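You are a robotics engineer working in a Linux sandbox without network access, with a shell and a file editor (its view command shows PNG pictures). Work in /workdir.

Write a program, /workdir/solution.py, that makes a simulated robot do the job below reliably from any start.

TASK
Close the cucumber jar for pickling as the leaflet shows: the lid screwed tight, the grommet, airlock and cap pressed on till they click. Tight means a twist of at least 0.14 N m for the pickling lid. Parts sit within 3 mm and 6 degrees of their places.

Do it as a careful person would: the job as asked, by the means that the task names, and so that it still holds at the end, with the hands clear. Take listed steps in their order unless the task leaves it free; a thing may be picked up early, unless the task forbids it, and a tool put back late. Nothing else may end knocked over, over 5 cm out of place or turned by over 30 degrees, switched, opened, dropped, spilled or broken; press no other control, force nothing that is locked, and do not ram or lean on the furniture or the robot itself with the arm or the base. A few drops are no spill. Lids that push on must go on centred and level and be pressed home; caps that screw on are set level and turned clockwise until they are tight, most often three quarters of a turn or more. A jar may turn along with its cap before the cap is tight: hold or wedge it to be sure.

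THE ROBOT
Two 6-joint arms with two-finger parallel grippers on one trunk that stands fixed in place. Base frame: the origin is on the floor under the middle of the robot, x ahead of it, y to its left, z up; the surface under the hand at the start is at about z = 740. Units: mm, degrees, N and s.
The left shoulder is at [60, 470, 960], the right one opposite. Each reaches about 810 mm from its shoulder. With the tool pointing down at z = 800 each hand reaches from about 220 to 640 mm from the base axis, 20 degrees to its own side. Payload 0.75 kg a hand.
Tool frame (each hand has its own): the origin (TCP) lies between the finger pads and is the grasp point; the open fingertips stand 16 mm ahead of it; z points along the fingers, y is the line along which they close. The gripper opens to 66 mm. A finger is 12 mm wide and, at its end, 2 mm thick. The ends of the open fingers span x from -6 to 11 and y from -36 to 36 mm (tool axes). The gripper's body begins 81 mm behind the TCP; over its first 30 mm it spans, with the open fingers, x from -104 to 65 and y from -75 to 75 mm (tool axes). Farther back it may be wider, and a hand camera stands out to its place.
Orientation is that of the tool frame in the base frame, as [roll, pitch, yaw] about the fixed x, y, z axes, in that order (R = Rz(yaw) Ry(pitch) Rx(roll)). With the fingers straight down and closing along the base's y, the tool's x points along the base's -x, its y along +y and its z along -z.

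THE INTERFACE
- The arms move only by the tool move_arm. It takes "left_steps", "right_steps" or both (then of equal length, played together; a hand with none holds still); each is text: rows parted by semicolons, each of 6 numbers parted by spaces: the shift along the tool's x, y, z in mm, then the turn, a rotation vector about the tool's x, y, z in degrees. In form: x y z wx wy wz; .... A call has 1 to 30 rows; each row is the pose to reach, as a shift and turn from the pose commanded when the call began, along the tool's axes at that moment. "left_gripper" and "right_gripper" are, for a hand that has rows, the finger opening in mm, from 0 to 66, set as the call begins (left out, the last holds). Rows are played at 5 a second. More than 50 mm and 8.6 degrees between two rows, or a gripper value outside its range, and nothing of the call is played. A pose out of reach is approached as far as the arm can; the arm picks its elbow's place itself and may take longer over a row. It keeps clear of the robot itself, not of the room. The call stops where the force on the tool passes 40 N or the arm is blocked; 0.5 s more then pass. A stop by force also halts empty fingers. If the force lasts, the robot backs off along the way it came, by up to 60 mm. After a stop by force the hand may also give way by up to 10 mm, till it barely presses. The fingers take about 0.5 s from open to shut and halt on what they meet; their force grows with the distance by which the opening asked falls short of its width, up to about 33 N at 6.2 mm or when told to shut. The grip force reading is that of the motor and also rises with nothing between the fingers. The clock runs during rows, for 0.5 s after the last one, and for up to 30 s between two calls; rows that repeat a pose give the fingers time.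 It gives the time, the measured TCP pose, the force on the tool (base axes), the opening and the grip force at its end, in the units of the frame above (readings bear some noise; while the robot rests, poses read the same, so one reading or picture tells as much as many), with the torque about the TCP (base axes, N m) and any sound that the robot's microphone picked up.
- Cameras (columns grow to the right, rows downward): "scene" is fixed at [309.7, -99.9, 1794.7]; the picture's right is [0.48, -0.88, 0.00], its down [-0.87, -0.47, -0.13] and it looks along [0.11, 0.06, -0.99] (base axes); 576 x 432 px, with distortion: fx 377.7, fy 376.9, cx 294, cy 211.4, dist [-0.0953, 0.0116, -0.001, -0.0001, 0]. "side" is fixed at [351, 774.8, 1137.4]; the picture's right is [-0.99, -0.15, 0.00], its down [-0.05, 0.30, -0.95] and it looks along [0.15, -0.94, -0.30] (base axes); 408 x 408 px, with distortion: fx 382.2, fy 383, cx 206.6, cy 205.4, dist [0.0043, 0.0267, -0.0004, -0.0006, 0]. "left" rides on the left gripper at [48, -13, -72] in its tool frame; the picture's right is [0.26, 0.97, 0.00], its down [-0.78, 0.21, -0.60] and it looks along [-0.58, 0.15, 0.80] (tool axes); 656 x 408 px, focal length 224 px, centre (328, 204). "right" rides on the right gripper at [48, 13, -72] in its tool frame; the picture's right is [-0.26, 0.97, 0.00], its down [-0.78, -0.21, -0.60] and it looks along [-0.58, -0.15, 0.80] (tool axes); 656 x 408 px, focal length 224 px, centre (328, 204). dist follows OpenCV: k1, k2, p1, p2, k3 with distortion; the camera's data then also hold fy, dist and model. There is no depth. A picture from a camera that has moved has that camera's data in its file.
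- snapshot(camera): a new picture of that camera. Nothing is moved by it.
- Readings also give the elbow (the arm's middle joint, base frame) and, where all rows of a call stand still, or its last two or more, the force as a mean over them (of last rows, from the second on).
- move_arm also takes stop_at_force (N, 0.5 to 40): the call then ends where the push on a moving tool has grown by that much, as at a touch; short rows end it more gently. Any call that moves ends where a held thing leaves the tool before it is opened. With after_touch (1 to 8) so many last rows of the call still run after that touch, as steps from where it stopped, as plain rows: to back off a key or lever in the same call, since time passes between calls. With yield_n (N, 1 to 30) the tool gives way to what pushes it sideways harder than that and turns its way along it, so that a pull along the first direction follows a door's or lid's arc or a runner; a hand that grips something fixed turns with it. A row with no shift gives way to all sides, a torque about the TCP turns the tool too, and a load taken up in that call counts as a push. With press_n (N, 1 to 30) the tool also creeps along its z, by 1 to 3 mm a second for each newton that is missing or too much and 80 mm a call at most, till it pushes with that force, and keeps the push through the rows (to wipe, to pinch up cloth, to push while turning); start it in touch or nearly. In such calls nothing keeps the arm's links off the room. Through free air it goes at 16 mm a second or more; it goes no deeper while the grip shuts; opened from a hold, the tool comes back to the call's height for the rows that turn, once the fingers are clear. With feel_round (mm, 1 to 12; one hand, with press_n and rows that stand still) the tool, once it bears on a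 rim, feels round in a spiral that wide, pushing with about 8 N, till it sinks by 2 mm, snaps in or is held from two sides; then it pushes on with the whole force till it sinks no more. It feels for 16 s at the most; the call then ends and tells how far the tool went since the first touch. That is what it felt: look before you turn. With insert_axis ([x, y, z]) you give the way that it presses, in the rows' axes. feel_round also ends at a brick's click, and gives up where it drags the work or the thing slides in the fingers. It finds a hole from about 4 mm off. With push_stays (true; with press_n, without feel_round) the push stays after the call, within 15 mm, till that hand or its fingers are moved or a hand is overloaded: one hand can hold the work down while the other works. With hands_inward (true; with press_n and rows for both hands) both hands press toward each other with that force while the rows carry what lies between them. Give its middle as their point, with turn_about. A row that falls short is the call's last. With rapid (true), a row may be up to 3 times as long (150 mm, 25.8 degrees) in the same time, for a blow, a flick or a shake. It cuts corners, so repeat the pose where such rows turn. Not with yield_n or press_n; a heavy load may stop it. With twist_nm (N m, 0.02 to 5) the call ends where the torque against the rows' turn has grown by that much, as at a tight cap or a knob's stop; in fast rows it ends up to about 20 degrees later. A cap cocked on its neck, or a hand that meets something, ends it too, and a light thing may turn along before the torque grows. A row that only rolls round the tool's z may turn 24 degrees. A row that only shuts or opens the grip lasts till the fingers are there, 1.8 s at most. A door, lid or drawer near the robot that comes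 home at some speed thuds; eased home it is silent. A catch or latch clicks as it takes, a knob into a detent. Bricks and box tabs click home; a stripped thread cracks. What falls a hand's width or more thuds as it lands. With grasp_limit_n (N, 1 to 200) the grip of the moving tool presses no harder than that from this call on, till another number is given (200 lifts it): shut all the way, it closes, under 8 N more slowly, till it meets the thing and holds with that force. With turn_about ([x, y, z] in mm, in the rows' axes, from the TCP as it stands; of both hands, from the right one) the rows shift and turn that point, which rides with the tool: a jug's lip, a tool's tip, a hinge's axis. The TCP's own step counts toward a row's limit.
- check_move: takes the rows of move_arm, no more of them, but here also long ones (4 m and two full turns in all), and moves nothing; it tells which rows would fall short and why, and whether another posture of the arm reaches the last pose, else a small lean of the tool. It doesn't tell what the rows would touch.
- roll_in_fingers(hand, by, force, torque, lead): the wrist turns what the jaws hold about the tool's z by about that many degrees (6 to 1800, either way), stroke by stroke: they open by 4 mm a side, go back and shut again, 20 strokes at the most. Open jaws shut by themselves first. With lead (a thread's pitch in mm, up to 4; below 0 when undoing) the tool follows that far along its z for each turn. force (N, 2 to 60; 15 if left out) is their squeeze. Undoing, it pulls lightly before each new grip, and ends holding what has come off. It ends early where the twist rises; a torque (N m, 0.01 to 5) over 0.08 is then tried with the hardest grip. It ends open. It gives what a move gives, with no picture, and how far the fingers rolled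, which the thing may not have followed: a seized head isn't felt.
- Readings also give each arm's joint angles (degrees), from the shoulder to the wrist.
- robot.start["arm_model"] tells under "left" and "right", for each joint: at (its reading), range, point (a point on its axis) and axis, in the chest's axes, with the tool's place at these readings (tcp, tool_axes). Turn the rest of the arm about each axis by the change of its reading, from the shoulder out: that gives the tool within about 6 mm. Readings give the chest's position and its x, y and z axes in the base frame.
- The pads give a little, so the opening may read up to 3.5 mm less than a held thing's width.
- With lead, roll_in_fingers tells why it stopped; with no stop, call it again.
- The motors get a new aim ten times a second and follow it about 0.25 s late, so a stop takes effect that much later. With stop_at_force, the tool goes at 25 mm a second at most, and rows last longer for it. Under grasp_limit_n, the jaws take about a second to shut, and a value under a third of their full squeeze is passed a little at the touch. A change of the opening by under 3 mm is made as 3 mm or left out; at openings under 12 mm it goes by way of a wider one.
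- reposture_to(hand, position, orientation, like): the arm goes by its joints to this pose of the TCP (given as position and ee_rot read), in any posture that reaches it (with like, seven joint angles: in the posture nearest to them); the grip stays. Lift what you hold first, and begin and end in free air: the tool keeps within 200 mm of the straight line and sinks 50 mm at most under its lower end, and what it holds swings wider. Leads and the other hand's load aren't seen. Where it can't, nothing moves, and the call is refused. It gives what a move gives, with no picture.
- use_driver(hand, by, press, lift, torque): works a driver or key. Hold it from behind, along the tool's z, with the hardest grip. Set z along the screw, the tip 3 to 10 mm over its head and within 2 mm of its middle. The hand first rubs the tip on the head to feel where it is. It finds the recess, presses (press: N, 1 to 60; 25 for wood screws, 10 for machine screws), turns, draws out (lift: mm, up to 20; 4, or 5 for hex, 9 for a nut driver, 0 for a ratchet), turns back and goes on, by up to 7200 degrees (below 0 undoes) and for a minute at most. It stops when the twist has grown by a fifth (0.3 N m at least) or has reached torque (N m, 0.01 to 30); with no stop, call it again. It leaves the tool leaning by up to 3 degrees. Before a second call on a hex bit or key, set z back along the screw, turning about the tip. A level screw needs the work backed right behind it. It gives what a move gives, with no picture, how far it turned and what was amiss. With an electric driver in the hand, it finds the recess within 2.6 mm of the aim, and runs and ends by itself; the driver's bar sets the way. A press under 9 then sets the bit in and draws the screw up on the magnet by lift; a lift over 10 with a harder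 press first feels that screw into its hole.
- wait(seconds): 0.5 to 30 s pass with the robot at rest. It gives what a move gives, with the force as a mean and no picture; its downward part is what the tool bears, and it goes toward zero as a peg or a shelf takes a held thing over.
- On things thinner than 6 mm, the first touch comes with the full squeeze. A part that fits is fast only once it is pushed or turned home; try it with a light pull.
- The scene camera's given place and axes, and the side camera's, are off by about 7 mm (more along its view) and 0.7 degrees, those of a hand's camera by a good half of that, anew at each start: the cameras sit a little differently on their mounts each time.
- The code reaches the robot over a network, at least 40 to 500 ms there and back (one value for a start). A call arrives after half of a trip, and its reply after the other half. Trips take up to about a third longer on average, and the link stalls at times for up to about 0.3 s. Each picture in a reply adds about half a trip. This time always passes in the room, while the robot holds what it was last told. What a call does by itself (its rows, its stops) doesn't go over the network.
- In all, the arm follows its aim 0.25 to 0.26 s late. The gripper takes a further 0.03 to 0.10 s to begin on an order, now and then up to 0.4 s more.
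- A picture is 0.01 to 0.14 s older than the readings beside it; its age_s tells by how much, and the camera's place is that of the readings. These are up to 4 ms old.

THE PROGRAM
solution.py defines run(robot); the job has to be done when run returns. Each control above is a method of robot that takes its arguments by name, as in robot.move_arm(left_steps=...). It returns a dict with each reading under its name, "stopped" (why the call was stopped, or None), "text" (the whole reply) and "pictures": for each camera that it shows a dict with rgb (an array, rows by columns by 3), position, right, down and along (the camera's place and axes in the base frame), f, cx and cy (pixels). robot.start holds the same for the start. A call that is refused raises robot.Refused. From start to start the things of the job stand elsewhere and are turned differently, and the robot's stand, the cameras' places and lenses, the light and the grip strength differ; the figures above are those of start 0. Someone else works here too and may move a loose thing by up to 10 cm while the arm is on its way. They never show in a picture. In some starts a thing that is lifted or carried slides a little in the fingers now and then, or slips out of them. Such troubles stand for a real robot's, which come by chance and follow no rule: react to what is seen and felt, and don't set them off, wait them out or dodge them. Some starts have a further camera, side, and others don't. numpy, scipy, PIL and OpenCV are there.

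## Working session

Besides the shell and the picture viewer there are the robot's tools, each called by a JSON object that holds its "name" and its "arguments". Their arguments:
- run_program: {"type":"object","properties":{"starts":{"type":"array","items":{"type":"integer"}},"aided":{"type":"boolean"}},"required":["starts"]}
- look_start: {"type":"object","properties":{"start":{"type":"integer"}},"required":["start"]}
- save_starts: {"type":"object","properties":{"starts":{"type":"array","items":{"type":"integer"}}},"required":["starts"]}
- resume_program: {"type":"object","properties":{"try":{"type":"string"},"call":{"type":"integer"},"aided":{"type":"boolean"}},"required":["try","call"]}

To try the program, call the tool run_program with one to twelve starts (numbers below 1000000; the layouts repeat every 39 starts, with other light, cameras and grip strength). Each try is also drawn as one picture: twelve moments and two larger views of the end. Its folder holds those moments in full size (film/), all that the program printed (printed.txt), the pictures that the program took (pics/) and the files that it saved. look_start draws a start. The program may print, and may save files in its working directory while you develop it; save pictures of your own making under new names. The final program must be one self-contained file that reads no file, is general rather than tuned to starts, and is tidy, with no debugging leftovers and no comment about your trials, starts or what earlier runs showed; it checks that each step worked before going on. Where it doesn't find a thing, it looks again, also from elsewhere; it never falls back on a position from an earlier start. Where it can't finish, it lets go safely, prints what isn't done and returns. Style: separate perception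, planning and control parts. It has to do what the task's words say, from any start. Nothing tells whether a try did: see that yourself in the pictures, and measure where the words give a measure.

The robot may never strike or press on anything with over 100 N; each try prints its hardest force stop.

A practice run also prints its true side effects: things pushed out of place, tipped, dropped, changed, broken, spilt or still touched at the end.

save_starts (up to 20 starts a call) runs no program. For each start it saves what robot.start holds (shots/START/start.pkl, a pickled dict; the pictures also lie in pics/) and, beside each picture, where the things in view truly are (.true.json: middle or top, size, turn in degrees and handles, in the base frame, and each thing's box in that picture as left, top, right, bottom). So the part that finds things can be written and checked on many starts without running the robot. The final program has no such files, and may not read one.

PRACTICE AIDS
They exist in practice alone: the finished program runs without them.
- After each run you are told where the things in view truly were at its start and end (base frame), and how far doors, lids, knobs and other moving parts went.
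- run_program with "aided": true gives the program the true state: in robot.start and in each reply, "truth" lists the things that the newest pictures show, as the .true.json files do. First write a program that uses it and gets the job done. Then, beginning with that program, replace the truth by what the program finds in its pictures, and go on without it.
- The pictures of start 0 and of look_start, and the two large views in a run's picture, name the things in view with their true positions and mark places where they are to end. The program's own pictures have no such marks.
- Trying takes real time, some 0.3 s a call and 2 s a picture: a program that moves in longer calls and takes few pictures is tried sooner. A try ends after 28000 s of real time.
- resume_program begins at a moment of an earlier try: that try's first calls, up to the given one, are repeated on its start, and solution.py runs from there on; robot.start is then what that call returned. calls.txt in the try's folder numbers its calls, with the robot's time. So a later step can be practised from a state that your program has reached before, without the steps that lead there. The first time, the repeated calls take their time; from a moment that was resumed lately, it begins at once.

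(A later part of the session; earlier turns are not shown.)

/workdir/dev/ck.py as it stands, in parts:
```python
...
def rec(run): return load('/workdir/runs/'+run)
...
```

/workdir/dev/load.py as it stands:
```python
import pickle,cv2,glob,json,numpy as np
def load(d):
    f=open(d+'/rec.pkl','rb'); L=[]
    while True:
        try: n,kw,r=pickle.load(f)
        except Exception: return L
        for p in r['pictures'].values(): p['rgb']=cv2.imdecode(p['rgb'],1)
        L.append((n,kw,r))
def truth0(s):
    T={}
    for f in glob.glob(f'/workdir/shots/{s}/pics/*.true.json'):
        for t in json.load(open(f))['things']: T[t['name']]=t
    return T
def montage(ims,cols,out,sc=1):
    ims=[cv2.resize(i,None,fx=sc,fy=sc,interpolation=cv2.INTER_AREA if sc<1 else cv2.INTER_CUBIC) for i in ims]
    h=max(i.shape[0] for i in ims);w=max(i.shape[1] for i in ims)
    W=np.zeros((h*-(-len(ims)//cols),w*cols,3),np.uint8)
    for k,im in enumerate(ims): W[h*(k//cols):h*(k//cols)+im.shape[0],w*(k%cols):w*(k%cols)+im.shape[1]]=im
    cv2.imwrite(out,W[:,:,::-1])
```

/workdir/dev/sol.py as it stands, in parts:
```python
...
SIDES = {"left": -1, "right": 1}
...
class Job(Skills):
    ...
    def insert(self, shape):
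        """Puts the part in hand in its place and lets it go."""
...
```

```bash
cd /workdir && cat dev/exp.py dev/dbg.py dev/rec.py dev/ck.py dev/pm.py dev/build.py dev/ed.py
```

```text
def true_of(name):
    r=DBG['robot'].snapshot(camera='scene')
    return next((t for t in r.get('truth') or [] if t['name']==NAME[name]),None)
def run(robot):
    r=begin(robot); job=Job(r); job.survey(); w=job.world
    seed=int(abs(robot.start['left_position'][0])*10); rnd=np.random.default_rng(seed); wild=seed%2
    log('WILD',wild); checkpoint(job,'survey')
    for shape in (GROMMET,FLOAT,CAP,PRESS,WEIGHT,AIRLOCK,LID):
        if wild and shape in (AIRLOCK,LID): continue
        try:
            thing=w.things[shape]; st=job.planner.stances(thing,GRIPS[shape][:1]); stance=st[np.argmin(costs_of(st))]
            job.pick(stance); side=stance.side; tcp,axes=job.tool(); spot=job.planner.free_spots(shape,3); spot=min(spot,key=lambda s:np.linalg.norm(s-tcp[:2]))
            for _ in range(200):
                lean=rnd.uniform(55,85) if wild else rnd.uniform(0,25); h=rnd.uniform(90,160) if wild else rnd.uniform(40,150)
                A=turn(lean*about(2,rnd.uniform(0,360))[:,0])@axes; q=job.rig.joints(side,np.r_[spot,TABLE_Z+h+20],A)
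                if np.isfinite(awkwardness(q)) and awkwardness(q)<8 and job.planner.clearance(side,q[None],50,job.load)[0]>15: break
            job.go(side,q); job.hold=None; job.body.grip(side,60,8); t=true_of(shape.name)
            log('DROP',shape.name,'lean %.0f h %.0f'%(lean,h),'->',t and (t['tilt'],t['yaw'],t['centre'],'moved %.0f'%np.linalg.norm(np.array(t['centre'][:2])-spot)))
            if t:
                w.put(resting(shape,t['centre'])); job.back_off(); job.look_down(w.things[shape]); log('PIC down',shape.name)
                st=job.planner.stances(w.things[shape],GRIPS[shape][:1]); stance=st[np.argmin(costs_of(st))]
                job.look(w.things[shape],stance.side,job.planner.joints(stance,w.things[shape],HOVER+10),40); log('PIC near',shape.name)
        except Trouble: pass
    try: job.sweep([Thing(JAR,np.array([0,0,2000.]))])
    except Exception as e: log('E',e)
    checkpoint(job,'end'); log('END')
import os as _os, time as _time, traceback as _tb
NAME={'jar':'cucumber jar','press':'pickle press','weight':'pickling weight','lid':'pickling lid','grommet':'grommet','airlock':'airlock','float':'airlock float','cap':'airlock cap','block':'airlock block'}
DBG=dict(t=0,pic=0,ims={},robot=None)
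def log(*a): print('%3d %5.1f'%(DBG['robot'].n,DBG['t']),*a,file=DBG['f'],flush=True)
def _wrap(cls,name,after=None,before=None):
    f=getattr(cls,name)
    def g(*a,**k):
        if before: before(*a,**k)
        r=f(*a,**k)
        if after: after(r,*a,**k)
        return r
    setattr(cls,name,g)
def tilt_of(h): return np.degrees(np.arctan2(-h.axis[0],-h.axis[2]))
def _sent(st,b,commands,opening=None,**k):
    r=DBG['robot'].last; DBG['t']=r['time_s']; side=list(commands)[0]; a=b.arms[side]; p=arm_chain(side,a.q)[2]
    ex={k:str(v)[:90] for k,v in r.items() if k in('heard','stopped') and v is not None}
    log('  mv',side[0],len(commands[side]),'p',p.round(1),'F',a.force.round(1),'tz',a.torque[2],'g',a.opening,a.squeeze,{k:v for k,v in k.items() if not k.endswith(('steps','gripper','_n'))} or '',ex or '')
_wrap(Body,'send',_sent)
_fit=fit_outline
def fit_outline(view,guess,spread,cover=()):
    f=_fit(view,guess,spread,cover)
    if getattr(view,'n',0) and view.pixel_size(guess.middle)<1.0:
        d=f.thing.foot-guess.foot
        if _sys._getframe(2).f_code.co_name!='sight': log('    fit p%d'%view.n,guess.shape.name,'%.2f/%.2f/%.2f'%(f.support,f.visible,f.colour),'d',d.round(1),'%.1f deg'%angle_between(f.thing.axis,guess.axis),'foot',f.thing.foot.round(1),'' if f.good else 'BAD')
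        im=DBG['ims'].setdefault(view.n,{}); im[guess.shape.name]=(view.project(outline(f.thing,view.place,4*view.pixel_size(guess.middle))[0]),f.good)
        out=np.clip(255*(view.image/255)**.8,0,255).astype(np.uint8)[:,:,::-1].copy()
        for uv,good in im.values():
            for x,y in np.round(uv).astype(int):
                if 0<=x<out.shape[1] and 0<=y<out.shape[0]: out[y,x]=(255,0,255) if good else (0,0,255)
        cv2.putText(out,str(view.n),(3,14),0,.5,(255,255,0),1); cv2.imwrite('p%03d.png'%view.n,out)
    return f
def _pic(v,b,c):
    if DBG.get('on'): v.n=DBG['robot'].n; cv2.imwrite('p%03d.png'%v.n,np.clip(v.image,0,255).astype(np.uint8)[:,:,::-1])
_wrap(Body,'picture',_pic)
_wrap(Skills,'survey',lambda r,j:(DBG.update(on=1),log('SURVEY',*['%s %s'%(k.name,t.middle[:2].round()) for k,t in j.world.things.items()])))
_wrap(Skills,'pick',None,lambda j,s:log('PICK',s.held.shape.name,s.side,'tilt %.0f head %.0f cost %.1f'%(tilt_of(s.held),s.heading,s.cost),j.world.things[s.held.shape].middle.round(1)))
_wrap(Skills,'grasp',lambda r,j,s,t:log('HELD',(j.load.foot-s.held.foot).round(1),j.load.axis))
_wrap(Skills,'watch_load',lambda r,j,v,**k:j.hold is DBG['h'] or log('SLID',(j.load.foot-DBG['h'].held.foot).round(1),'%.1f deg'%angle_between(j.load.axis,DBG['h'].held.axis)),lambda j,v,**k:DBG.update(h=j.hold))
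for _n in ('sweep','find_jar','set_down','centre','put_aside','back_off'): _wrap(Skills,_n,None,lambda *a,_n=_n,**k:log(_n.upper()))
for _n in ('insert','screw','press_home','inspect','locate','leave'): _wrap(Job,_n,None,lambda *a,_n=_n,**k:log(_n.upper()))
_wrap(Job,'stray',lambda r,j,s:(log('STRAY %.1f'%r,(j.world.things[s].foot-j.world.things[JAR].foot)[:2].round(1))))
_wrap(Job,'lower',lambda r,*a:log('LOWERED',r))
_wrap(Job,'place',None,lambda j,s:checkpoint(j,s.name))
def _tr(s,*a): log('TROUBLE',*a)
Trouble.__init__=_tr
def truth(*names):
    T=DBG['robot'].snapshot(camera='scene').get('truth') or []
    log('TRUTH',*['%s %s %s yaw %s tilt %s |'%(n,t['centre'],t['foot_top_z'],t['yaw'],t['tilt']) for n in names for t in T if t['name']==NAME[n]])
class _P(_pk.Pickler):
    def persistent_id(s,o):
        if isinstance(o,Shape): return o.name
        if isinstance(o,Recorder): return 'ROBOT'
    def reducer_override(s,o):
        if isinstance(o,type) and globals().get(o.__name__) is o and o.__module__==Job.__module__: return eval,('__import__("builtins")._G["%s"]'%o.__name__,)
        if isinstance(o,View): return _pk.copyreg._reconstructor if 0 else __import__('copyreg')._reconstructor,(View,object,None),{**o.__dict__,'image':np.zeros(o.image.shape[:2]+(0,),np.uint8),'free':None,'cache':{}}
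        return NotImplemented
class _U(_pk.Unpickler):
    def persistent_load(s,n): return DBG['robot'] if n=='ROBOT' else globals()[n.upper()]
__import__('builtins')._G=globals()
def checkpoint(job,tag,extra=None):
    n=DBG['robot'].n; log('CHECKPOINT',tag,'call',n)
    with open('ck_%s.pkl'%tag,'wb') as f: _P(f).dump((job,extra,n))
def restore(path):
    job,extra,DBG['robot'].n=_U(open('/workdir/runs/'+path+'.pkl','rb')).load(); DBG['on']=1
    for a in job.body.arms.values(): a.__dict__.setdefault('mounts',[a.__dict__.get('mount')]*9)
    return job,extra
def begin(robot):
    DBG['f']=open('log.txt','w'); DBG['robot']=Recorder(robot); return DBG['robot']
_wrap(Skills,'step',lambda r,*a,**k:log('    off',r.round(1)))
_wrap(Job,'swing',lambda r,*a,**k:log('    swung',r[0].round(0)))
_wrap(Planner,'stroke',lambda r,*a:log('STROKE',r[0].side,'tilt %.0f head %.0f cost %.1f'%(tilt_of(r[0].held),r[0].heading,r[0].cost),r[1]))
_run=run
def run(robot):
    try: _run(begin(robot))
    except Exception: log('CRASH',_tb.format_exc()); raise
    log('END')
import pickle as _pk, sys as _sys
np.set_printoptions(precision=2, suppress=True, linewidth=170)
class Recorder:
    """Writes every call and reply to rec.pkl (a stream of pickles)."""
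    def __init__(s, robot):
        s._r=robot; s.start=robot.start; s.Refused=robot.Refused; s.f=open('rec.pkl','wb'); s.n=0; s.last=robot.start; s.put('start',{},robot.start)
    def put(s,name,kw,r):
        r=dict(r); r['pictures']={k:dict(p,rgb=cv2.imencode('.png',p['rgb'],[cv2.IMWRITE_PNG_COMPRESSION,1])[1]) for k,p in (r.get('pictures') or {}).items()}
        _pk.dump((name,kw,r),s.f); s.f.flush()
    def __getattr__(s,name):
        def call(**kw):
            r=getattr(s._r,name)(**kw); s.n+=1; s.put(name,kw,r); s.last=r; return r
        return call
"""Offline: load a checkpoint of a run and its recording."""
import sys,os,pickle,numpy as np
sys.path.insert(0,'/workdir/dev')
from load import *
import builtins
G={'__name__':'solx'}
import types
mod=types.ModuleType('solx'); sys.modules['solx']=mod
exec(compile(open('/workdir/dev/sol.py').read(),'sol.py','exec'),mod.__dict__)
globals().update({k:v for k,v in mod.__dict__.items() if not k.startswith('__')})
builtins._G=mod.__dict__
np.set_printoptions(precision=2,suppress=True,linewidth=170)
class U(pickle.Unpickler):
    def persistent_load(s,n): return None if n=='ROBOT' else mod.__dict__[n.upper()]
def ck(run,tag): return U(open(f'/workdir/runs/{run}/ck_{tag}.pkl','rb')).load()[0]
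def rec(run): return load('/workdir/runs/'+run)
def qof(r,side):
    return arm_joints(side,np.array(r[side+'_position'],float),Rotation.from_euler('xyz',r[side+'_ee_rot'],degrees=True).as_matrix())
def viewof(job,L,n):
    name,kw,r=L[n]; cam=kw['camera']
    op=next(x[2][cam+'_grip_width'] for x in L[n::-1] if cam+'_grip_width' in x[2]) if cam in SIDES else None
    v=View(cam,r['pictures'][cam])
    if cam in SIDES: a=Arm(cam,next(x[2] for x in L[n::-1] if cam+'_grip_width' in x[2])); a.read_view(v)
    return job.rig.aim(v)
"""pm.py run:n[:x,y,w,h] ... -> /tmp/m.png (montage of overlays)"""
import sys,cv2,numpy as np
ims=[]
for a in sys.argv[1:]:
    p=a.split(':'); im=cv2.imread(f'/workdir/runs/{p[0]}/p{int(p[1]):03d}.png')
    if len(p)>2:
        if p[2]=='z':
            m=(im[...,1]==0)&(im[...,2]==255); ys,xs=np.nonzero(m); cx,cy=(int(np.median(xs)),int(np.median(ys))) if len(xs) else (328,204)
            x,y,w,h=np.clip(cx-109,0,656-218),np.clip(cy-68,0,408-136),218,136
        else: x,y,w,h=map(int,p[2].split(','))
        im=cv2.resize(im[y:y+h,x:x+w],(656,408),interpolation=cv2.INTER_CUBIC)
    cv2.putText(im,a,(60,14),0,.5,(255,255,0),1); ims.append(im)
c=2 if len(ims)<=6 else 3
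while len(ims)%c: ims.append(ims[0]*0)
cv2.imwrite('/tmp/m.png',np.vstack([np.hstack(ims[i:i+c]) for i in range(0,len(ims),c)]))
"""build.py [extra.py ...]: concatenates dev/src/*.py (+ dev extras) into solution.py; always writes dev/sol.py (clean)."""
import sys,glob
src='\n\n'.join(open(f).read().rstrip('\n')+'\n' for f in sorted(glob.glob('dev/src/*.py')))
open('dev/sol.py','w').write(src)
if sys.argv[1:]!=['lib']:
    for e in sys.argv[1:]: src+='\n\n'+open('dev/'+e).read()
    open('solution.py','w').write(src); compile(src,'solution.py','exec')
print(len(src.splitlines()),'lines')
def sub(path,old,new):
    path=path if '/' in path else {'G':'dev/src/10_geometry.py','T':'dev/src/15_parts.py','P':'dev/src/20_perception.py','W':'dev/src/25_world.py','L':'dev/src/30_planning.py','C':'dev/src/40_control.py','S':'dev/src/45_skills.py','J':'dev/src/50_job.py'}[path]
    s=open(path).read(); assert s.count(old)==1,(path,s.count(old),old[:70]); open(path,'w').write(s.replace(old,new))
```

```bash
cd /workdir && ls runs | tail -20 && for s in 16 17 18 19 20 21 24 26; do echo "== $s"; grep -E "DROP|PIC|trouble|Trouble" runs/025_start$s/log.txt | cut -c1-230; done
```

```text
020_start7
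021_start10
021_start11
021_start12
021_start13
021_start14
021_start15
021_start8
021_start9
022_start9
023_start9
024_start9
025_start16
025_start17
025_start18
025_start19
025_start20
025_start21
025_start24
025_start26
== 16
 17  26.6 PICK grommet right tilt -30 head 25 cost 1.9 [ 200.3 -196.1  748.4]
 29  60.8 DROP grommet lean 74 h 97 -> (180, 80.0, [294.0, -68.0, 748.0], 'moved 81')
 33  69.8 PIC down grommet
 35  77.5 PIC near grommet
 35  77.5 PICK float right tilt 0 head 25 cost 0.8 [ 510.5 -249.2  760.8]
 46  99.1 DROP float lean 76 h 128 -> (89, 42.0, [411.0, -49.0, 751.0], 'moved 64')
 50 107.2 PIC down float
 52 110.7 PIC near float
 52 110.7 PICK cap right tilt -6 head 25 cost 0.9 [ 364.  -332.3  746. ]
 67 137.8 DROP cap lean 61 h 134 -> (180, 32.0, [551.0, 437.0, 746.0], 'moved 499')
 72 149.7 PIC down cap
 74 152.5 PIC near cap
 74 152.5 PICK press right tilt 0 head 50 cost 0.5 [ 304.2 -180.1  759.2]
 91 186.8 DROP press lean 58 h 124 -> (0, 13.0, [407.0, 29.0, 759.0], 'moved 39')
 95 194.4 PIC down press
 98 205.0 PIC near press
 98 205.0 PICK weight left tilt -6 head 315 cost 1.0 [372.6 171.1 756.8]
110 227.2 DROP weight lean 67 h 147 -> None
== 17
 17  20.1 PICK grommet right tilt 0 head 10 cost 0.6 [ 571.  -415.2  748.4]
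 26  43.2 PICK float right tilt 0 head 35 cost 0.8 [ 542.5 -180.9  760.8]
 27  45.8 PICK cap right tilt -12 head 20 cost 1.0 [ 288.8 -387.4  746. ]
 38  64.2 DROP cap lean 61 h 149 -> (180, 9.0, [498.0, -6.0, 746.0], 'moved 109')
 42  69.5 PIC down cap
 45  79.0 PIC near cap
 45  79.0 PICK press right tilt 0 head 30 cost 0.6 [ 320.8 -276.1  759.2]
 58 104.0 DROP press lean 61 h 148 -> (132, 152.0, [495.0, -154.0, 757.0], 'moved 170')
 62 109.9 PIC down press
 64 112.1 PIC near press
 64 112.1 PICK weight left tilt -6 head 315 cost 1.0 [385.7  83.3 756.8]
 77 136.4 DROP weight lean 80 h 111 -> (12, 106.0, [463.0, 14.0, 763.0], 'moved 97')
 81 142.9 PIC down weight
 83 145.0 PIC near weight
== 18
 17  18.0 PICK grommet left tilt 0 head 300 cost 0.6 [302.8  37.4 748.4]
 32  49.5 DROP grommet lean 82 h 127 -> (90, -17.0, [44.0, -86.0, 152.0], 'moved 299')
 34  52.4 PICK float right tilt 0 head 25 cost 0.8 [ 302.9 -250.1  760.8]
 46  76.7 DROP float lean 59 h 106 -> (90, -91.0, [195.0, -1.0, 751.0], 'moved 135')
 50  85.2 PIC down float
 53  95.8 PIC near float
 53  95.8 PICK cap right tilt -6 head 0 cost 0.9 [ 424.3 -479.   746. ]
 69 122.0 DROP cap lean 58 h 145 -> (0, -101.0, [503.0, 62.0, 746.0], 'moved 82')
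 73 128.1 PIC down cap
 76 137.1 PIC near cap
 76 137.1 PICK press left tilt 0 head 325 cost 0.5 [336.2 269.3 759.2]
 88 154.4 DROP press lean 72 h 154 -> (0, 97.0, [349.0, 221.0, 759.0], 'moved 19')
 92 160.3 PIC down press
 94 162.4 PIC near press
 94 162.4 PICK weight left tilt -6 head 310 cost 1.0 [294.7 129.9 756.8]
106 179.4 DROP weight lean 68 h 119 -> (0, 133.0, [411.0, -41.0, 757.0], 'moved 101')
110 185.8 PIC down weight
113 194.9 PIC near weight
== 19
 17  20.0 PICK grommet right tilt 0 head 45 cost 0.6 [ 335.5 -195.7  748.4]
 28  47.3 DROP grommet lean 70 h 102 -> (56, 113.0, [489.0, -108.0, 750.0], 'moved 79')
 32  56.7 PIC down grommet
 35  66.8 PIC near grommet
 35  66.8 PICK float right tilt 0 head 355 cost 0.8 [ 343.2 -487.3  760.8]
 50  95.2 DROP float lean 82 h 139 -> (89, 36.0, [438.0, -113.0, 751.0], 'moved 31')
 54 102.8 PIC down float
 56 109.1 PIC near float
 56 109.1 PICK cap right tilt -6 head 10 cost 0.9 [ 367.5 -403.5  746. ]
 67 129.8 DROP cap lean 67 h 157 -> (180, -149.0, [324.0, 18.0, 750.0], 'moved 46')
 71 136.6 PIC down cap
 73 141.0 PIC near cap
 73 141.0 PICK press left tilt 0 head 315 cost 0.6 [294.6  34.6 759.2]
 88 170.8 DROP press lean 75 h 138 -> (0, 7.0, [356.0, 58.0, 759.0], 'moved 67')
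 92 178.4 PIC down press
 94 180.6 PIC near press
 94 180.6 PICK weight left tilt -6 head 325 cost 1.0 [409.7 194.7 756.8]
106 199.1 DROP weight lean 58 h 146 -> (0, 138.0, [207.0, 191.0, 757.0], 'moved 183')
110 205.3 PIC down weight
112 208.2 PIC near weight
== 20
 17  18.1 PICK grommet right tilt -6 head 40 cost 0.6 [ 261.5 -310.7  748.4]
 28  44.1 DROP grommet lean 24 h 117 -> (0, 82.0, [340.0, -84.0, 748.0], 'moved 26')
 32  48.7 PIC down grommet
 34  51.6 PIC near grommet
 34  51.6 PICK float right tilt 0 head 30 cost 0.8 [ 369.4 -306.7  760.8]
 46  65.7 PICK cap right tilt -6 head 25 cost 0.9 [ 501.2 -281.4  746. ]
 56  78.1 PICK press right tilt 0 head 60 cost 0.5 [329.1  13.7 759.2]
 61  86.3 PICK weight left tilt -6 head 310 cost 1.0 [341.7 156.8 756.8]
 74 108.2 DROP weight lean 2 h 46 -> (0, -174.0, [332.0, 140.0, 757.0], 'moved 2')
 78 112.4 PIC down weight
 80 114.3 PIC near weight
 80 114.3 PICK airlock right tilt -90 head 180 cost 0.7 [ 333.4 -176.3  756.5]
 92 133.4 DROP airlock lean 10 h 79 -> (91, 177.0, [316.0, -205.0, 757.0], 'moved 29')
 96 138.8 PIC down airlock
 98 141.0 PIC near airlock
 98 141.0 PICK lid left tilt 6 head 315 cost 1.0 [470.7  41.4 757.8]
110 160.1 DROP lid lean 10 h 96 -> (0, -108.0, [437.0, 96.0, 758.0], 'moved 21')
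114 164.5 PIC down lid
116 166.5 PIC near lid
== 21
 17  17.9 PICK grommet right tilt 0 head 45 cost 0.6 [398.6 -94.3 748.4]
 28  44.6 DROP grommet lean 16 h 53 -> None
 28  44.6 PICK float left tilt 48 head 335 cost 7.8 [642.2  38.4 760.8]
 43  69.9 DROP float lean 18 h 49 -> None
 43  69.9 PICK cap right tilt -6 head 50 cost 0.9 [ 314.2 -180.7  746. ]
 55  91.1 DROP cap lean 21 h 128 -> None
 55  91.1 PICK press left tilt 0 head 300 cost 0.5 [361.3  24.5 759.2]
 72 115.6 DROP press lean 21 h 130 -> None
 72 115.6 PICK weight left tilt -6 head 340 cost 1.0 [490.2 340.6 756.8]
 84 133.0 DROP weight lean 2 h 90 -> None
 84 133.0 PICK airlock right tilt -90 head 0 cost 0.5 [ 417.3 -263.   756.5]
 97 153.1 DROP airlock lean 6 h 139 -> None
 97 153.1 PICK lid left tilt 18 head 315 cost 1.2 [512.1  37.6 757.8]
112 177.0 DROP lid lean 3 h 43 -> None
== 24
 17  18.6 PICK grommet right tilt 0 head 65 cost 0.6 [275.2  37.5 748.4]
 32  47.7 DROP grommet lean 15 h 90 -> (56, -151.0, [373.0, 149.0, 750.0], 'moved 99')
 36  52.6 PIC down grommet
 39  61.8 PIC near grommet
 39  61.8 PICK float right tilt 6 head 40 cost 0.8 [493.9 -81.4 760.8]
 55  86.6 DROP float lean 19 h 97 -> (89, 48.0, [454.0, -99.0, 751.0], 'moved 46')
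 59  91.3 PIC down float
 61  93.5 PIC near float
 61  93.5 PICK cap right tilt -6 head 30 cost 0.9 [ 487.1 -231.1  746. ]
 72 108.9 DROP cap lean 11 h 148 -> None
 72 108.9 PICK press left tilt 0 head 300 cost 0.5 [257.8 147.9 759.2]
 86 131.4 DROP press lean 7 h 133 -> None
 86 131.4 PICK weight left tilt -6 head 330 cost 1.0 [303.4 346.2 756.8]
 98 148.1 DROP weight lean 19 h 134 -> None
 98 148.1 PICK airlock right tilt -90 head 0 cost 0.7 [ 404.1 -417.9  756.5]
110 168.8 DROP airlock lean 18 h 78 -> None
110 168.8 PICK lid left tilt 0 head 310 cost 0.9 [450.9  66.5 757.8]
122 189.5 DROP lid lean 8 h 110 -> None
== 26
 17  21.7 PICK grommet right tilt 6 head 40 cost 0.6 [ 521.6 -100.6  748.4]
 32  54.0 DROP grommet lean 8 h 126 -> (56, 91.0, [566.0, 33.0, 750.0], 'moved 196')
 35  57.9 PIC down grommet
 38  67.6 PIC near grommet
 38  67.6 PICK float right tilt 0 head 355 cost 0.8 [ 558.6 -243.9  760.8]
 50  89.7 DROP float lean 12 h 64 -> (90, 39.0, [392.0, -206.0, 751.0], 'moved 67')
 54  95.3 PIC down float
 56  97.7 PIC near float
 56  97.7 PICK cap right tilt -6 head 55 cost 0.9 [351.3 -88.9 746. ]
 67 114.0 DROP cap lean 6 h 96 -> None
 67 114.0 PICK press left tilt 0 head 310 cost 0.5 [367.7 135.3 759.2]
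 80 136.2 DROP press lean 6 h 114 -> None
 80 136.2 PICK weight left tilt -6 head 340 cost 1.0 [490.2 346.7 756.8]
 96 158.9 DROP weight lean 4 h 79 -> None
 96 158.9 PICK airlock right tilt -90 head 0 cost 0.6 [466.4 -33.1 756.5]
108 180.0 DROP airlock lean 22 h 126 -> None
108 180.0 PICK lid left tilt 0 head 320 cost 0.9 [512.8 136.  757.8]
120 201.2 DROP lid lean 18 h 89 -> None
```

```bash
cd /workdir && sed -n 1,200p runs/025_start17/log.txt | awk '$1>=17 && $1<=28' | cut -c1-200; echo ======; awk '$1>=34 && $1<=62' runs/025_start20/log.txt | cut -c1-200
```

```text
 17  20.1 SURVEY press [ 320. -276.] weight [385.  83.] lid [504. -77.] float [ 542. -181.] cap [ 289. -387.] jar [ 359. -142.] block [ 460. -352.] grommet [ 571. -415.] airlock [ 474. -271.]
 17  20.1 WILD 1
 17  20.1 CHECKPOINT survey call 17
 17  20.1 PICK grommet right tilt 0 head 10 cost 0.6 [ 571.  -415.2  748.4]
 18  31.9   mv r 12 p [ 572.1 -409.6  827.2] F [-4.6 -0.6  0.2] tz 0.02 g 38.0 0.1  
 19  31.9     fit p19 grommet 0.93/1.00/1.00 d [ 1.2 -0.7  0.8] 0.0 deg foot [ 572.2 -415.9  740.8] 
 19  31.9     fit p19 grommet 0.92/1.00/1.00 d [ 0.1 -0.   0.1] 0.0 deg foot [ 572.3 -415.9  740.9] 
 20  34.0   mv r 3 p [ 575.7 -409.2  777.3] F [-0.7  1.2  1.2] tz 0.05 g 38.0 0.1  
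 21  34.0     fit p21 grommet 0.85/1.00/1.00 d [ 0.4  0.1 -0.3] 0.0 deg foot [ 572.7 -415.8  740.6] 
 22  36.1   mv r 3 p [ 575.4 -409.4  767.7] F [0.2 0.7 0.9] tz -0.02 g 38.0 0.0  
 22  36.1     off [-0.6  0.8 -0.2]
 23  39.6   mv r 9 p [ 575.8 -410.4  766.8] F [0.9 0.3 2.5] tz 0.04 g 22.9 2.2  
 23  39.6 HELD [-0.2  0.  -1.2] [-0.01 -0.   -1.  ]
 24  41.6   mv r 4 p [ 575.6 -410.6  821.4] F [ 0.3  0.  -1.6] tz 0.06 g 21.8 0.1  
 26  43.2   mv r 18 p [ 576.  -405.7  823.7] F [ 0.8 -0.7 -1.2] tz 0.04 g 0.0 18.4  {'stopped': 'stopped in row 1 (right hand): the held thing left the tool; the commanded pose is now the'}
 26  43.2 TROUBLE the arm did not get there: stopped in row 1 (right hand): the held thing left the tool; the commanded pose is now the measured one
 26  43.2 PICK float right tilt 0 head 35 cost 0.8 [ 542.5 -180.9  760.8]
 27  45.8   mv r 8 p [ 542.1 -147.5  845.9] F [-7.  -4.5  0.2] tz 0.06 g 0.0 17.8  
 27  45.8 TROUBLE the grommet has slipped out of the fingers
 27  45.8 PICK cap right tilt -12 head 20 cost 1.0 [ 288.8 -387.4  746. ]
 28  48.8   mv r 10 p [ 296.6 -381.2  813.7] F [ 2.7  1.4 -2. ] tz 0.07 g 52.0 0.1  
======
 34  51.6 PIC near grommet
 34  51.6 PICK float right tilt 0 head 30 cost 0.8 [ 369.4 -306.7  760.8]
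 35  54.4   mv r 7 p [ 374.5 -299.9  841.8] F [ 2.6  2.1 -0.4] tz -0.03 g 31.7 0.1  
 36  54.4     fit p36 float 0.97/1.00/1.00 d [ 0.3 -0.1  0.5] 0.0 deg foot [ 369.7 -306.9  740.5] 
 36  54.4     fit p36 float 0.99/1.00/1.00 d [ 0.  -0.1  0.3] 0.0 deg foot [ 369.6 -306.9  740.3] 
 37  56.4   mv r 3 p [ 371.1 -303.8  795.8] F [-0.1  0.1  1.8] tz 0.0 g 31.7 0.1  
 38  56.4     fit p38 float 0.94/1.00/1.00 d [-0.1  0.  -0.4] 0.0 deg foot [ 369.5 -306.8  739.8] 
 39  58.1   mv r 2 p [ 368.8 -303.8  786.5] F [-1.7 -0.4  1.6] tz -0.03 g 31.7 0.1  
 39  58.1     off [-2.7 -0.2 -1.3]
 40  59.1   mv r 2 p [ 372.1 -303.8  786.4] F [ 0.3 -0.6  1.4] tz 0.04 g 31.7 0.2  
 40  59.1     off [ 0.8 -0.2 -1.4]
 41  60.2   mv r 2 p [ 372.  -303.9  786.3] F [-1.1  0.   0.7] tz 0.01 g 31.7 0.0  
 41  60.2     off [ 0.7 -0.3 -1.5]
 42  61.2   mv r 2 p [ 372.  -303.9  786.2] F [-1.4 -1.1 -0.2] tz 0.05 g 31.7 0.2  
 42  61.2     off [ 0.7 -0.3 -1.6]
 43  62.2   mv r 2 p [ 371.  -302.8  786.4] F [ 0.   0.5 -0.1] tz 0.0 g 31.7 0.1  
 43  62.2     off [-0.4  0.8 -1.4]
 44  64.3   mv r 4 p [ 369.2 -303.7  786.2] F [-1.1 -0.2  0.7] tz -0.01 g 22.4 8.7  
 44  64.3 HELD [-2.2 -0.  -1.6] [ 0.01  0.   -1.  ]
 45  65.7   mv r 4 p [ 370.9 -302.7  843.5] F [-0.8  0.7 -2. ] tz -0.04 g 22.4 8.4  
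 46  65.7     fit p46 float 0.92/0.64/1.00 d [-0.6 -0.4 -0.3] 0.3 deg foot [ 370.2 -304.9  797.3] 
 46  65.7 TROUBLE a pose is out of reach
 46  65.7 PICK cap right tilt -6 head 25 cost 0.9 [ 501.2 -281.4  746. ]
 47  68.3   mv r 6 p [ 529.5 -252.5  820. ] F [-4.5 -1.8  1.1] tz 0.06 g 22.4 8.1  
 48  68.3     fit p48 cap 0.90/1.00/1.00 d [-0.4 -0.  -0.7] 0.0 deg foot [ 500.8 -281.4  739.3] 
 48  68.3     fit p48 cap 0.89/1.00/1.00 d [-0.1  0.  -0.4] 0.0 deg foot [ 500.9 -281.3  739.6] 
 49  70.2   mv r 3 p [ 503.5 -275.7  811.5] F [ 4.6  3.  -1.2] tz -0.04 g 22.4 8.5  
 50  72.0   mv r 3 p [ 506.7 -275.6  778.1] F [-2.6 -0.6 11.7] tz -0.04 g 21.1 8.9  
 51  72.0     fit p51 cap 0.77/0.74/0.35 d [ 2.5 -0.4  0.1] 0.0 deg foot [ 503.4 -281.7  739.7] 
 52  74.0   mv r 4 p [ 508.3 -275.8  767.3] F [-7.3 -0.8 21.9] tz -0.05 g 21.0 8.5  
 52  74.0     off [1.9 3.1 7. ]
 53  75.1   mv r 2 p [ 508.6 -275.6  767.3] F [-10.1  -2.5  27.7] tz 0.02 g 21.0 8.5  
 53  75.1     off [2.3 3.1 7. ]
 54  76.1   mv r 2 p [ 508.8 -275.6  767.2] F [-11.   -1.5  33.5] tz -0.09 g 21.0 8.6  
 54  76.1     off [2.4 3.1 6.9]
 55  77.1   mv r 2 p [ 508.9 -275.5  767.2] F [-11.3  -1.7  37.4] tz 0.06 g 21.0 8.6  
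 55  77.1     off [2.5 3.  6.9]
 56  78.1   mv r 2 p [ 508.6 -275.3  767.8] F [0.6 0.8 1.7] tz -0.02 g 20.9 8.6  {'stopped': 'stopped in row 2 (right hand): the force on the tool passed its limit at 40 N (the reading'}
 56  78.1 TROUBLE the hand has met something: stopped in row 2 (right hand): the force on the tool passed its limit at 40 N (the readings are from after the stop); the commanded pose is now the measur
 56  78.1 PICK press right tilt 0 head 60 cost 0.5 [329.1  13.7 759.2]
 57  82.7   mv r 19 p [328.1  44.1 827.4] F [-1.8 -1.6  1. ] tz -0.02 g 20.9 8.4  
 58  82.7     fit p58 press 0.91/1.00/0.95 d [-0.3  0.5 -1.4] 0.0 deg foot [328.8  14.2 738.6] 
 58  82.7     fit p58 press 0.91/1.00/0.95 d [ 0.1  0.2 -0.9] 0.0 deg foot [329.1  13.9 739.1] 
 59  85.1   mv r 5 p [328.1  20.6 832.6] F [-0.3 -1.7  1.1] tz -0.06 g 20.9 8.5  
 60  86.3   mv r 3 p [327.5  19.2 778.5] F [-0.4  0.7  1.1] tz -0.01 g 20.9 8.6  
 61  86.3     fit p61 press 0.49/0.80/0.45 d [-0.8 -1.  -0.4] 0.0 deg foot [328.3  12.9 738.8] BAD
 61  86.3 TROUBLE the press is not between the fingers
 61  86.3 PICK weight left tilt -6 head 310 cost 1.0 [341.7 156.8 756.8]
 62  91.8   mv r 20 p [ 307.2 -539.9 1112.3] F [ 2.3 -0.6  1.8] tz -0.05 g 20.9 8.6  
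```

```bash
cd /workdir && python3 dev/pm.py 025_start19:32 025_start19:35 025_start24:36 025_start24:39 025_start16:33 025_start16:35
```

```text
(no output)
```

View /tmp/m.png

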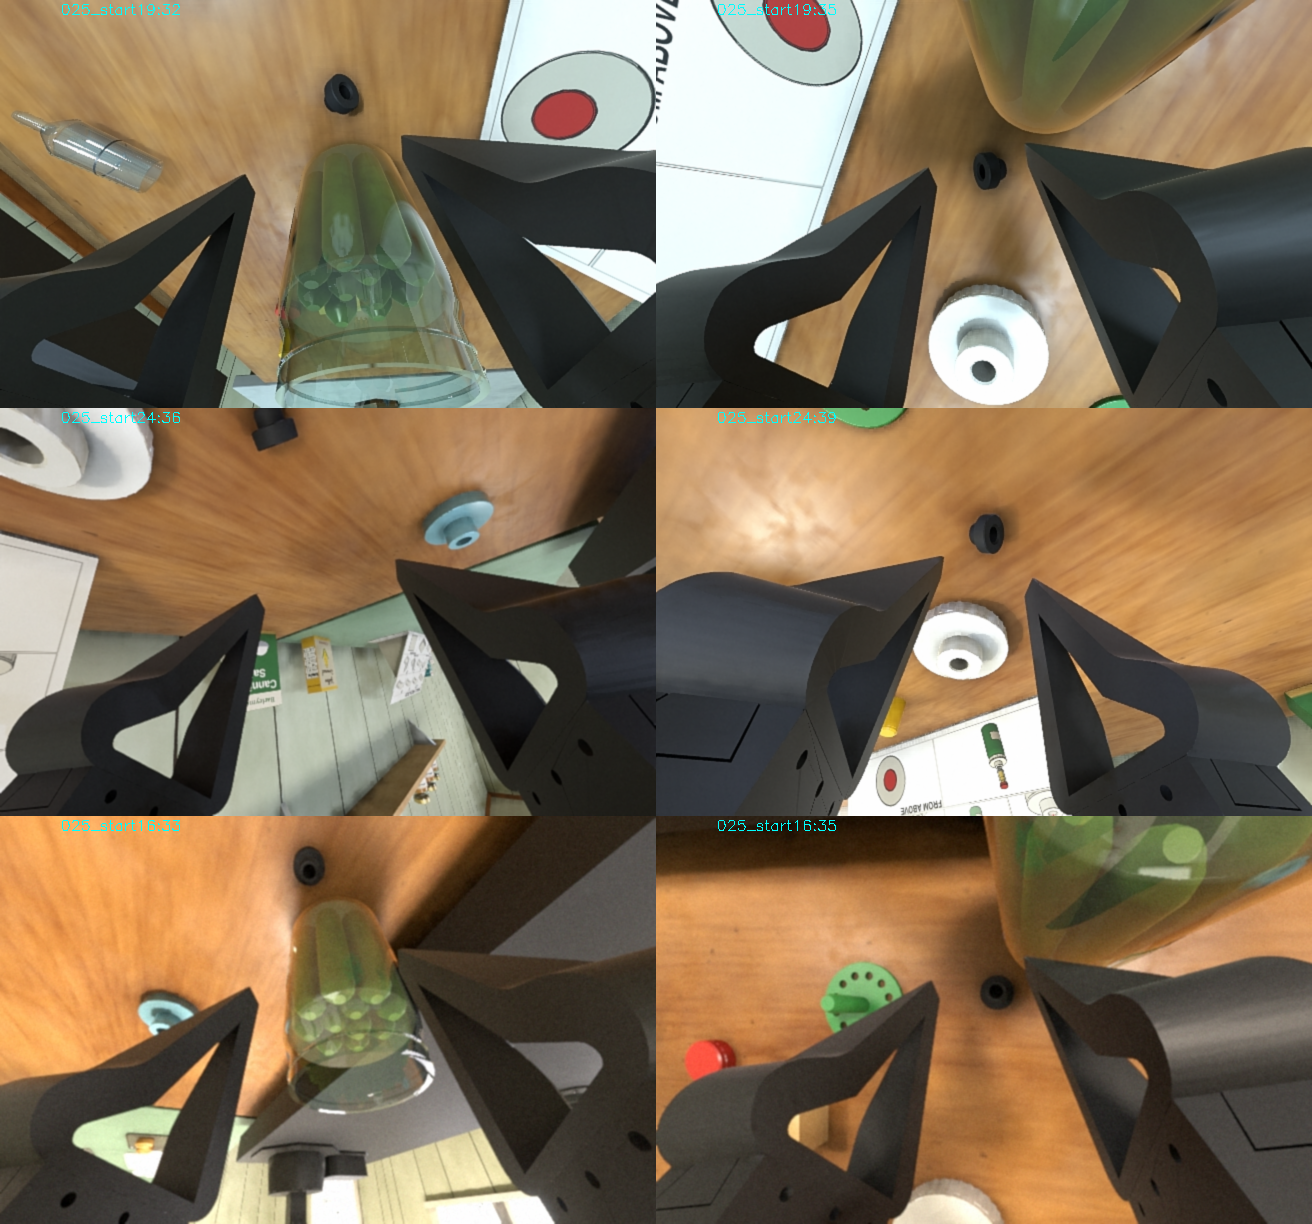

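```bash
cd /workdir && cat > /tmp/a.py <<'E'
import sys; sys.path.insert(0,'dev')
from ck import *
L=rec('025_start17')
for n in (23,24,26):
    print(n,L[n][1].keys(),L[n][2]['text'][:900],'\n')
for run in ('021_start15','021_start10'):
    L=rec(run)
    for n,(name,kw,r) in enumerate(L):
        if 'left the tool' in str(r.get('stopped')):
            for k in range(n-4,n+1):
                x=L[k][2]; print(run,k,L[k][0],x.get('time_s'),[ (x.get(s+'_grip_width'),x.get(s+'_grip_force'),x.get(s+'_position')) for s in SIDES],str(x.get('stopped'))[:60])
E
python3 /tmp/a.py; python3 dev/pm.py 025_start17:21 025_start17:25
```

```text
23 dict_keys(['grasp_limit_n', 'right_steps', 'right_gripper']) time_s: 39.6
left_position: [299.0, 541.8, 1112.5]
left_ee_rot: [179.8, 0.2, 169.9]
left_ft_force: [0.2, -0.5, 0.4]
left_mean force: [1.63, 0.13, 0.8]
left_torque: [-0.01, 0.0, 0.01]
left_grip_width: 66.0
left_grip_force: 0.1
left_joint angles: [-16.7, -20.1, 0.0, 100.5, -0.1, 99.4, -26.9]
left_elbow: [15.1, 457.2, 1262.0]
right_position: [575.8, -410.4, 766.8]
right_ee_rot: [-177.9, 1.7, -169.0]
right_ft_force: [0.2, 1.1, 3.6]
right_mean force: [0.86, 0.33, 2.49]
right_torque: [0.02, -0.01, 0.04]
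right_grip_width: 22.9
right_grip_force: 2.2
right_joint angles: [7.4, 46.3, 0.0, 75.5, -2.4, 56.4, -2.4]
right_elbow: [316.2, -437.0, 1123.8]
right joints allow a turn about the tool's z of: [170.0, -170.0]
chest position: [0.1, -0.0, 959.9]
chest axes: [[1.0, 0.0, 0.0], [0.0, 1.0, -0.0001], [0.0, 0.0001, 1.0]] 

24 dict_keys(['right_steps']) time_s: 41.6
left_position: [298.9, 541.9, 1112.5]
left_ee_rot: [179.8, 0.2, 169.9]
left_ft_force: [0.8, 0.4, 0.6]
left_torque: [-0.01, -0.02, -0.03]
left_grip_width: 66.0
left_grip_force: 0.0
left_joint angles: [-16.7, -20.1, 0.0, 100.5, -0.1, 99.4, -26.9]
left_elbow: [15.0, 456.1, 1261.9]
right_position: [575.6, -410.6, 821.4]
right_ee_rot: [-177.8, 1.3, -169.2]
right_ft_force: [0.3, 0.0, -1.6]
right_torque: [0.03, -0.04, 0.06]
right_grip_width: 21.8
right_grip_force: 0.1
right_joint angles: [7.4, 41.0, 0.0, 73.9, -2.4, 63.7, -2.4]
right_elbow: [299.9, -439.0, 1147.0]
right joints allow a turn about the tool's z of: [170.0, -170.0]
chest position: [0.1, -0.0, 959.9]
chest axes: [[1.0, 0.0, 0.0], [0.0, 1.0, 0.0], [0.0, 0.0, 1.0]] 

26 dict_keys(['right_steps']) time_s: 43.2
left_position: [298.9, 541.9, 1112.5]
left_ee_rot: [179.8, 0.2, 169.9]
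left_ft_force: [1.0, -0.5, 1.0]
left_torque: [-0.05, 0.01, 0.02]
left_grip_width: 66.0
left_grip_force: 0.1
left_joint angles: [-16.7, -20.1, 0.0, 100.5, -0.1, 99.4, -26.9]
left_elbow: [15.0, 456.1, 1261.9]
right_position: [576.0, -405.7, 823.7]
right_ee_rot: [-176.8, 1.3, -169.1]
right_ft_force: [0.8, -0.7, -1.2]
right_torque: [0.0, -0.03, 0.04]
right_grip_width: 0.0
right_grip_force: 18.4
right_joint angles: [8.3, 41.0, 0.0, 73.5, -3.4, 64.1, -1.1]
right_elbow: [299.0, -435.0, 1147.0]
right joints allow a turn about the tool's z of: [170.0, -170.0]
chest position: [0.1, -0.0, 959.9]
chest axes: [[1.0, 0.0, 0.0], [0.0, 1.0, 0.0], [0.0, 0.0, 1.0]]
stopped in row 1 (right hand): the held thing left the tool; the commanded pose is now the measured one 

021_start15 168 move_arm 267.0 [(37.4, 0.1, [363.4, 79.8, 773.7]), (50.2, 0.1, [306.0, -538.3, 1110.6])] None
021_start15 169 snapshot None [(None, None, None), (None, None, None)] None
021_start15 170 move_arm 268.5 [(37.4, 0.1, [365.4, 77.6, 767.0]), (50.2, 0.0, [305.9, -538.4, 1110.6])] None
021_start15 171 move_arm 271.9 [(20.2, 3.8, [366.2, 77.1, 767.3]), (50.2, 0.1, [305.7, -538.4, 1110.5])] None
021_start15 172 move_arm 273.8 [(12.6, 0.1, [366.4, 76.7, 822.8]), (50.2, 0.0, [305.6, -538.5, 1110.5])] stopped in row 4 (left hand): the held thing left the tool; 
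021_start10 87 move_arm 113.5 [(25.5, 0.1, [301.9, 540.0, 1113.0]), (37.8, 0.2, [341.0, 50.0, 778.3])] None
021_start10 88 move_arm 115.1 [(25.5, 0.0, [301.8, 540.0, 1113.0]), (28.3, 32.8, [341.3, 50.9, 778.0])] None
021_start10 89 move_arm 116.5 [(25.5, 0.1, [301.8, 540.0, 1113.1]), (28.3, 32.9, [342.1, 46.5, 825.1])] None
021_start10 90 snapshot None [(None, None, None), (None, None, None)] None
021_start10 91 move_arm 119.1 [(25.5, 0.0, [301.8, 540.0, 1113.1]), (0.0, 25.3, [451.9, -18.2, 961.4])] stopped in row 6 (right hand): the held thing left the tool;
```

View /tmp/m.png

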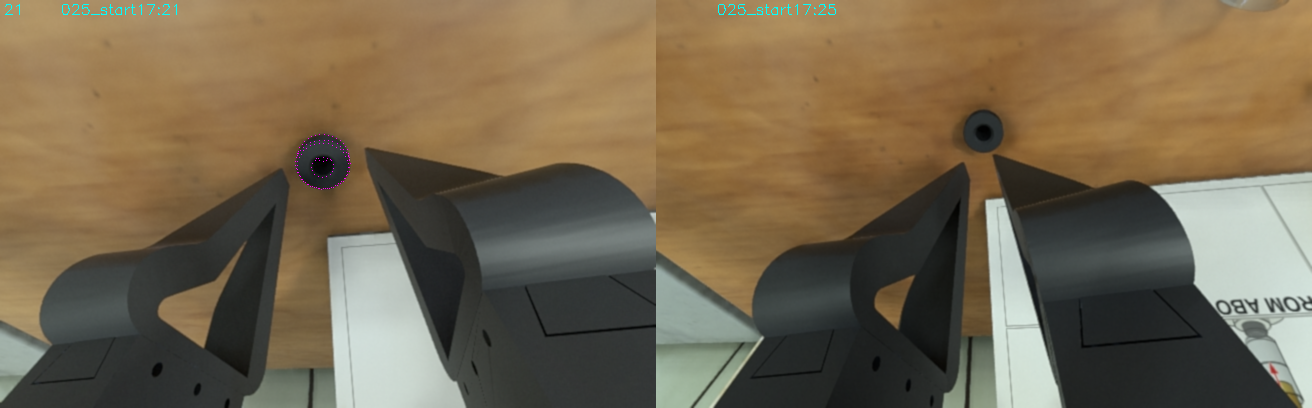

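```bash
cd /workdir && python3 dev/pm.py 025_start16:52:219,60,218,136 025_start19:56:219,60,218,136 025_start24:61:219,60,218,136 025_start26:56:219,60,218,136 025_start18:53:219,60,218,136 025_start16:74:219,60,218,136 025_start17:45:219,60,218,136 025_start19:73:219,60,218,136 025_start17:64:219,60,218,136
```

```text
(no output)
```

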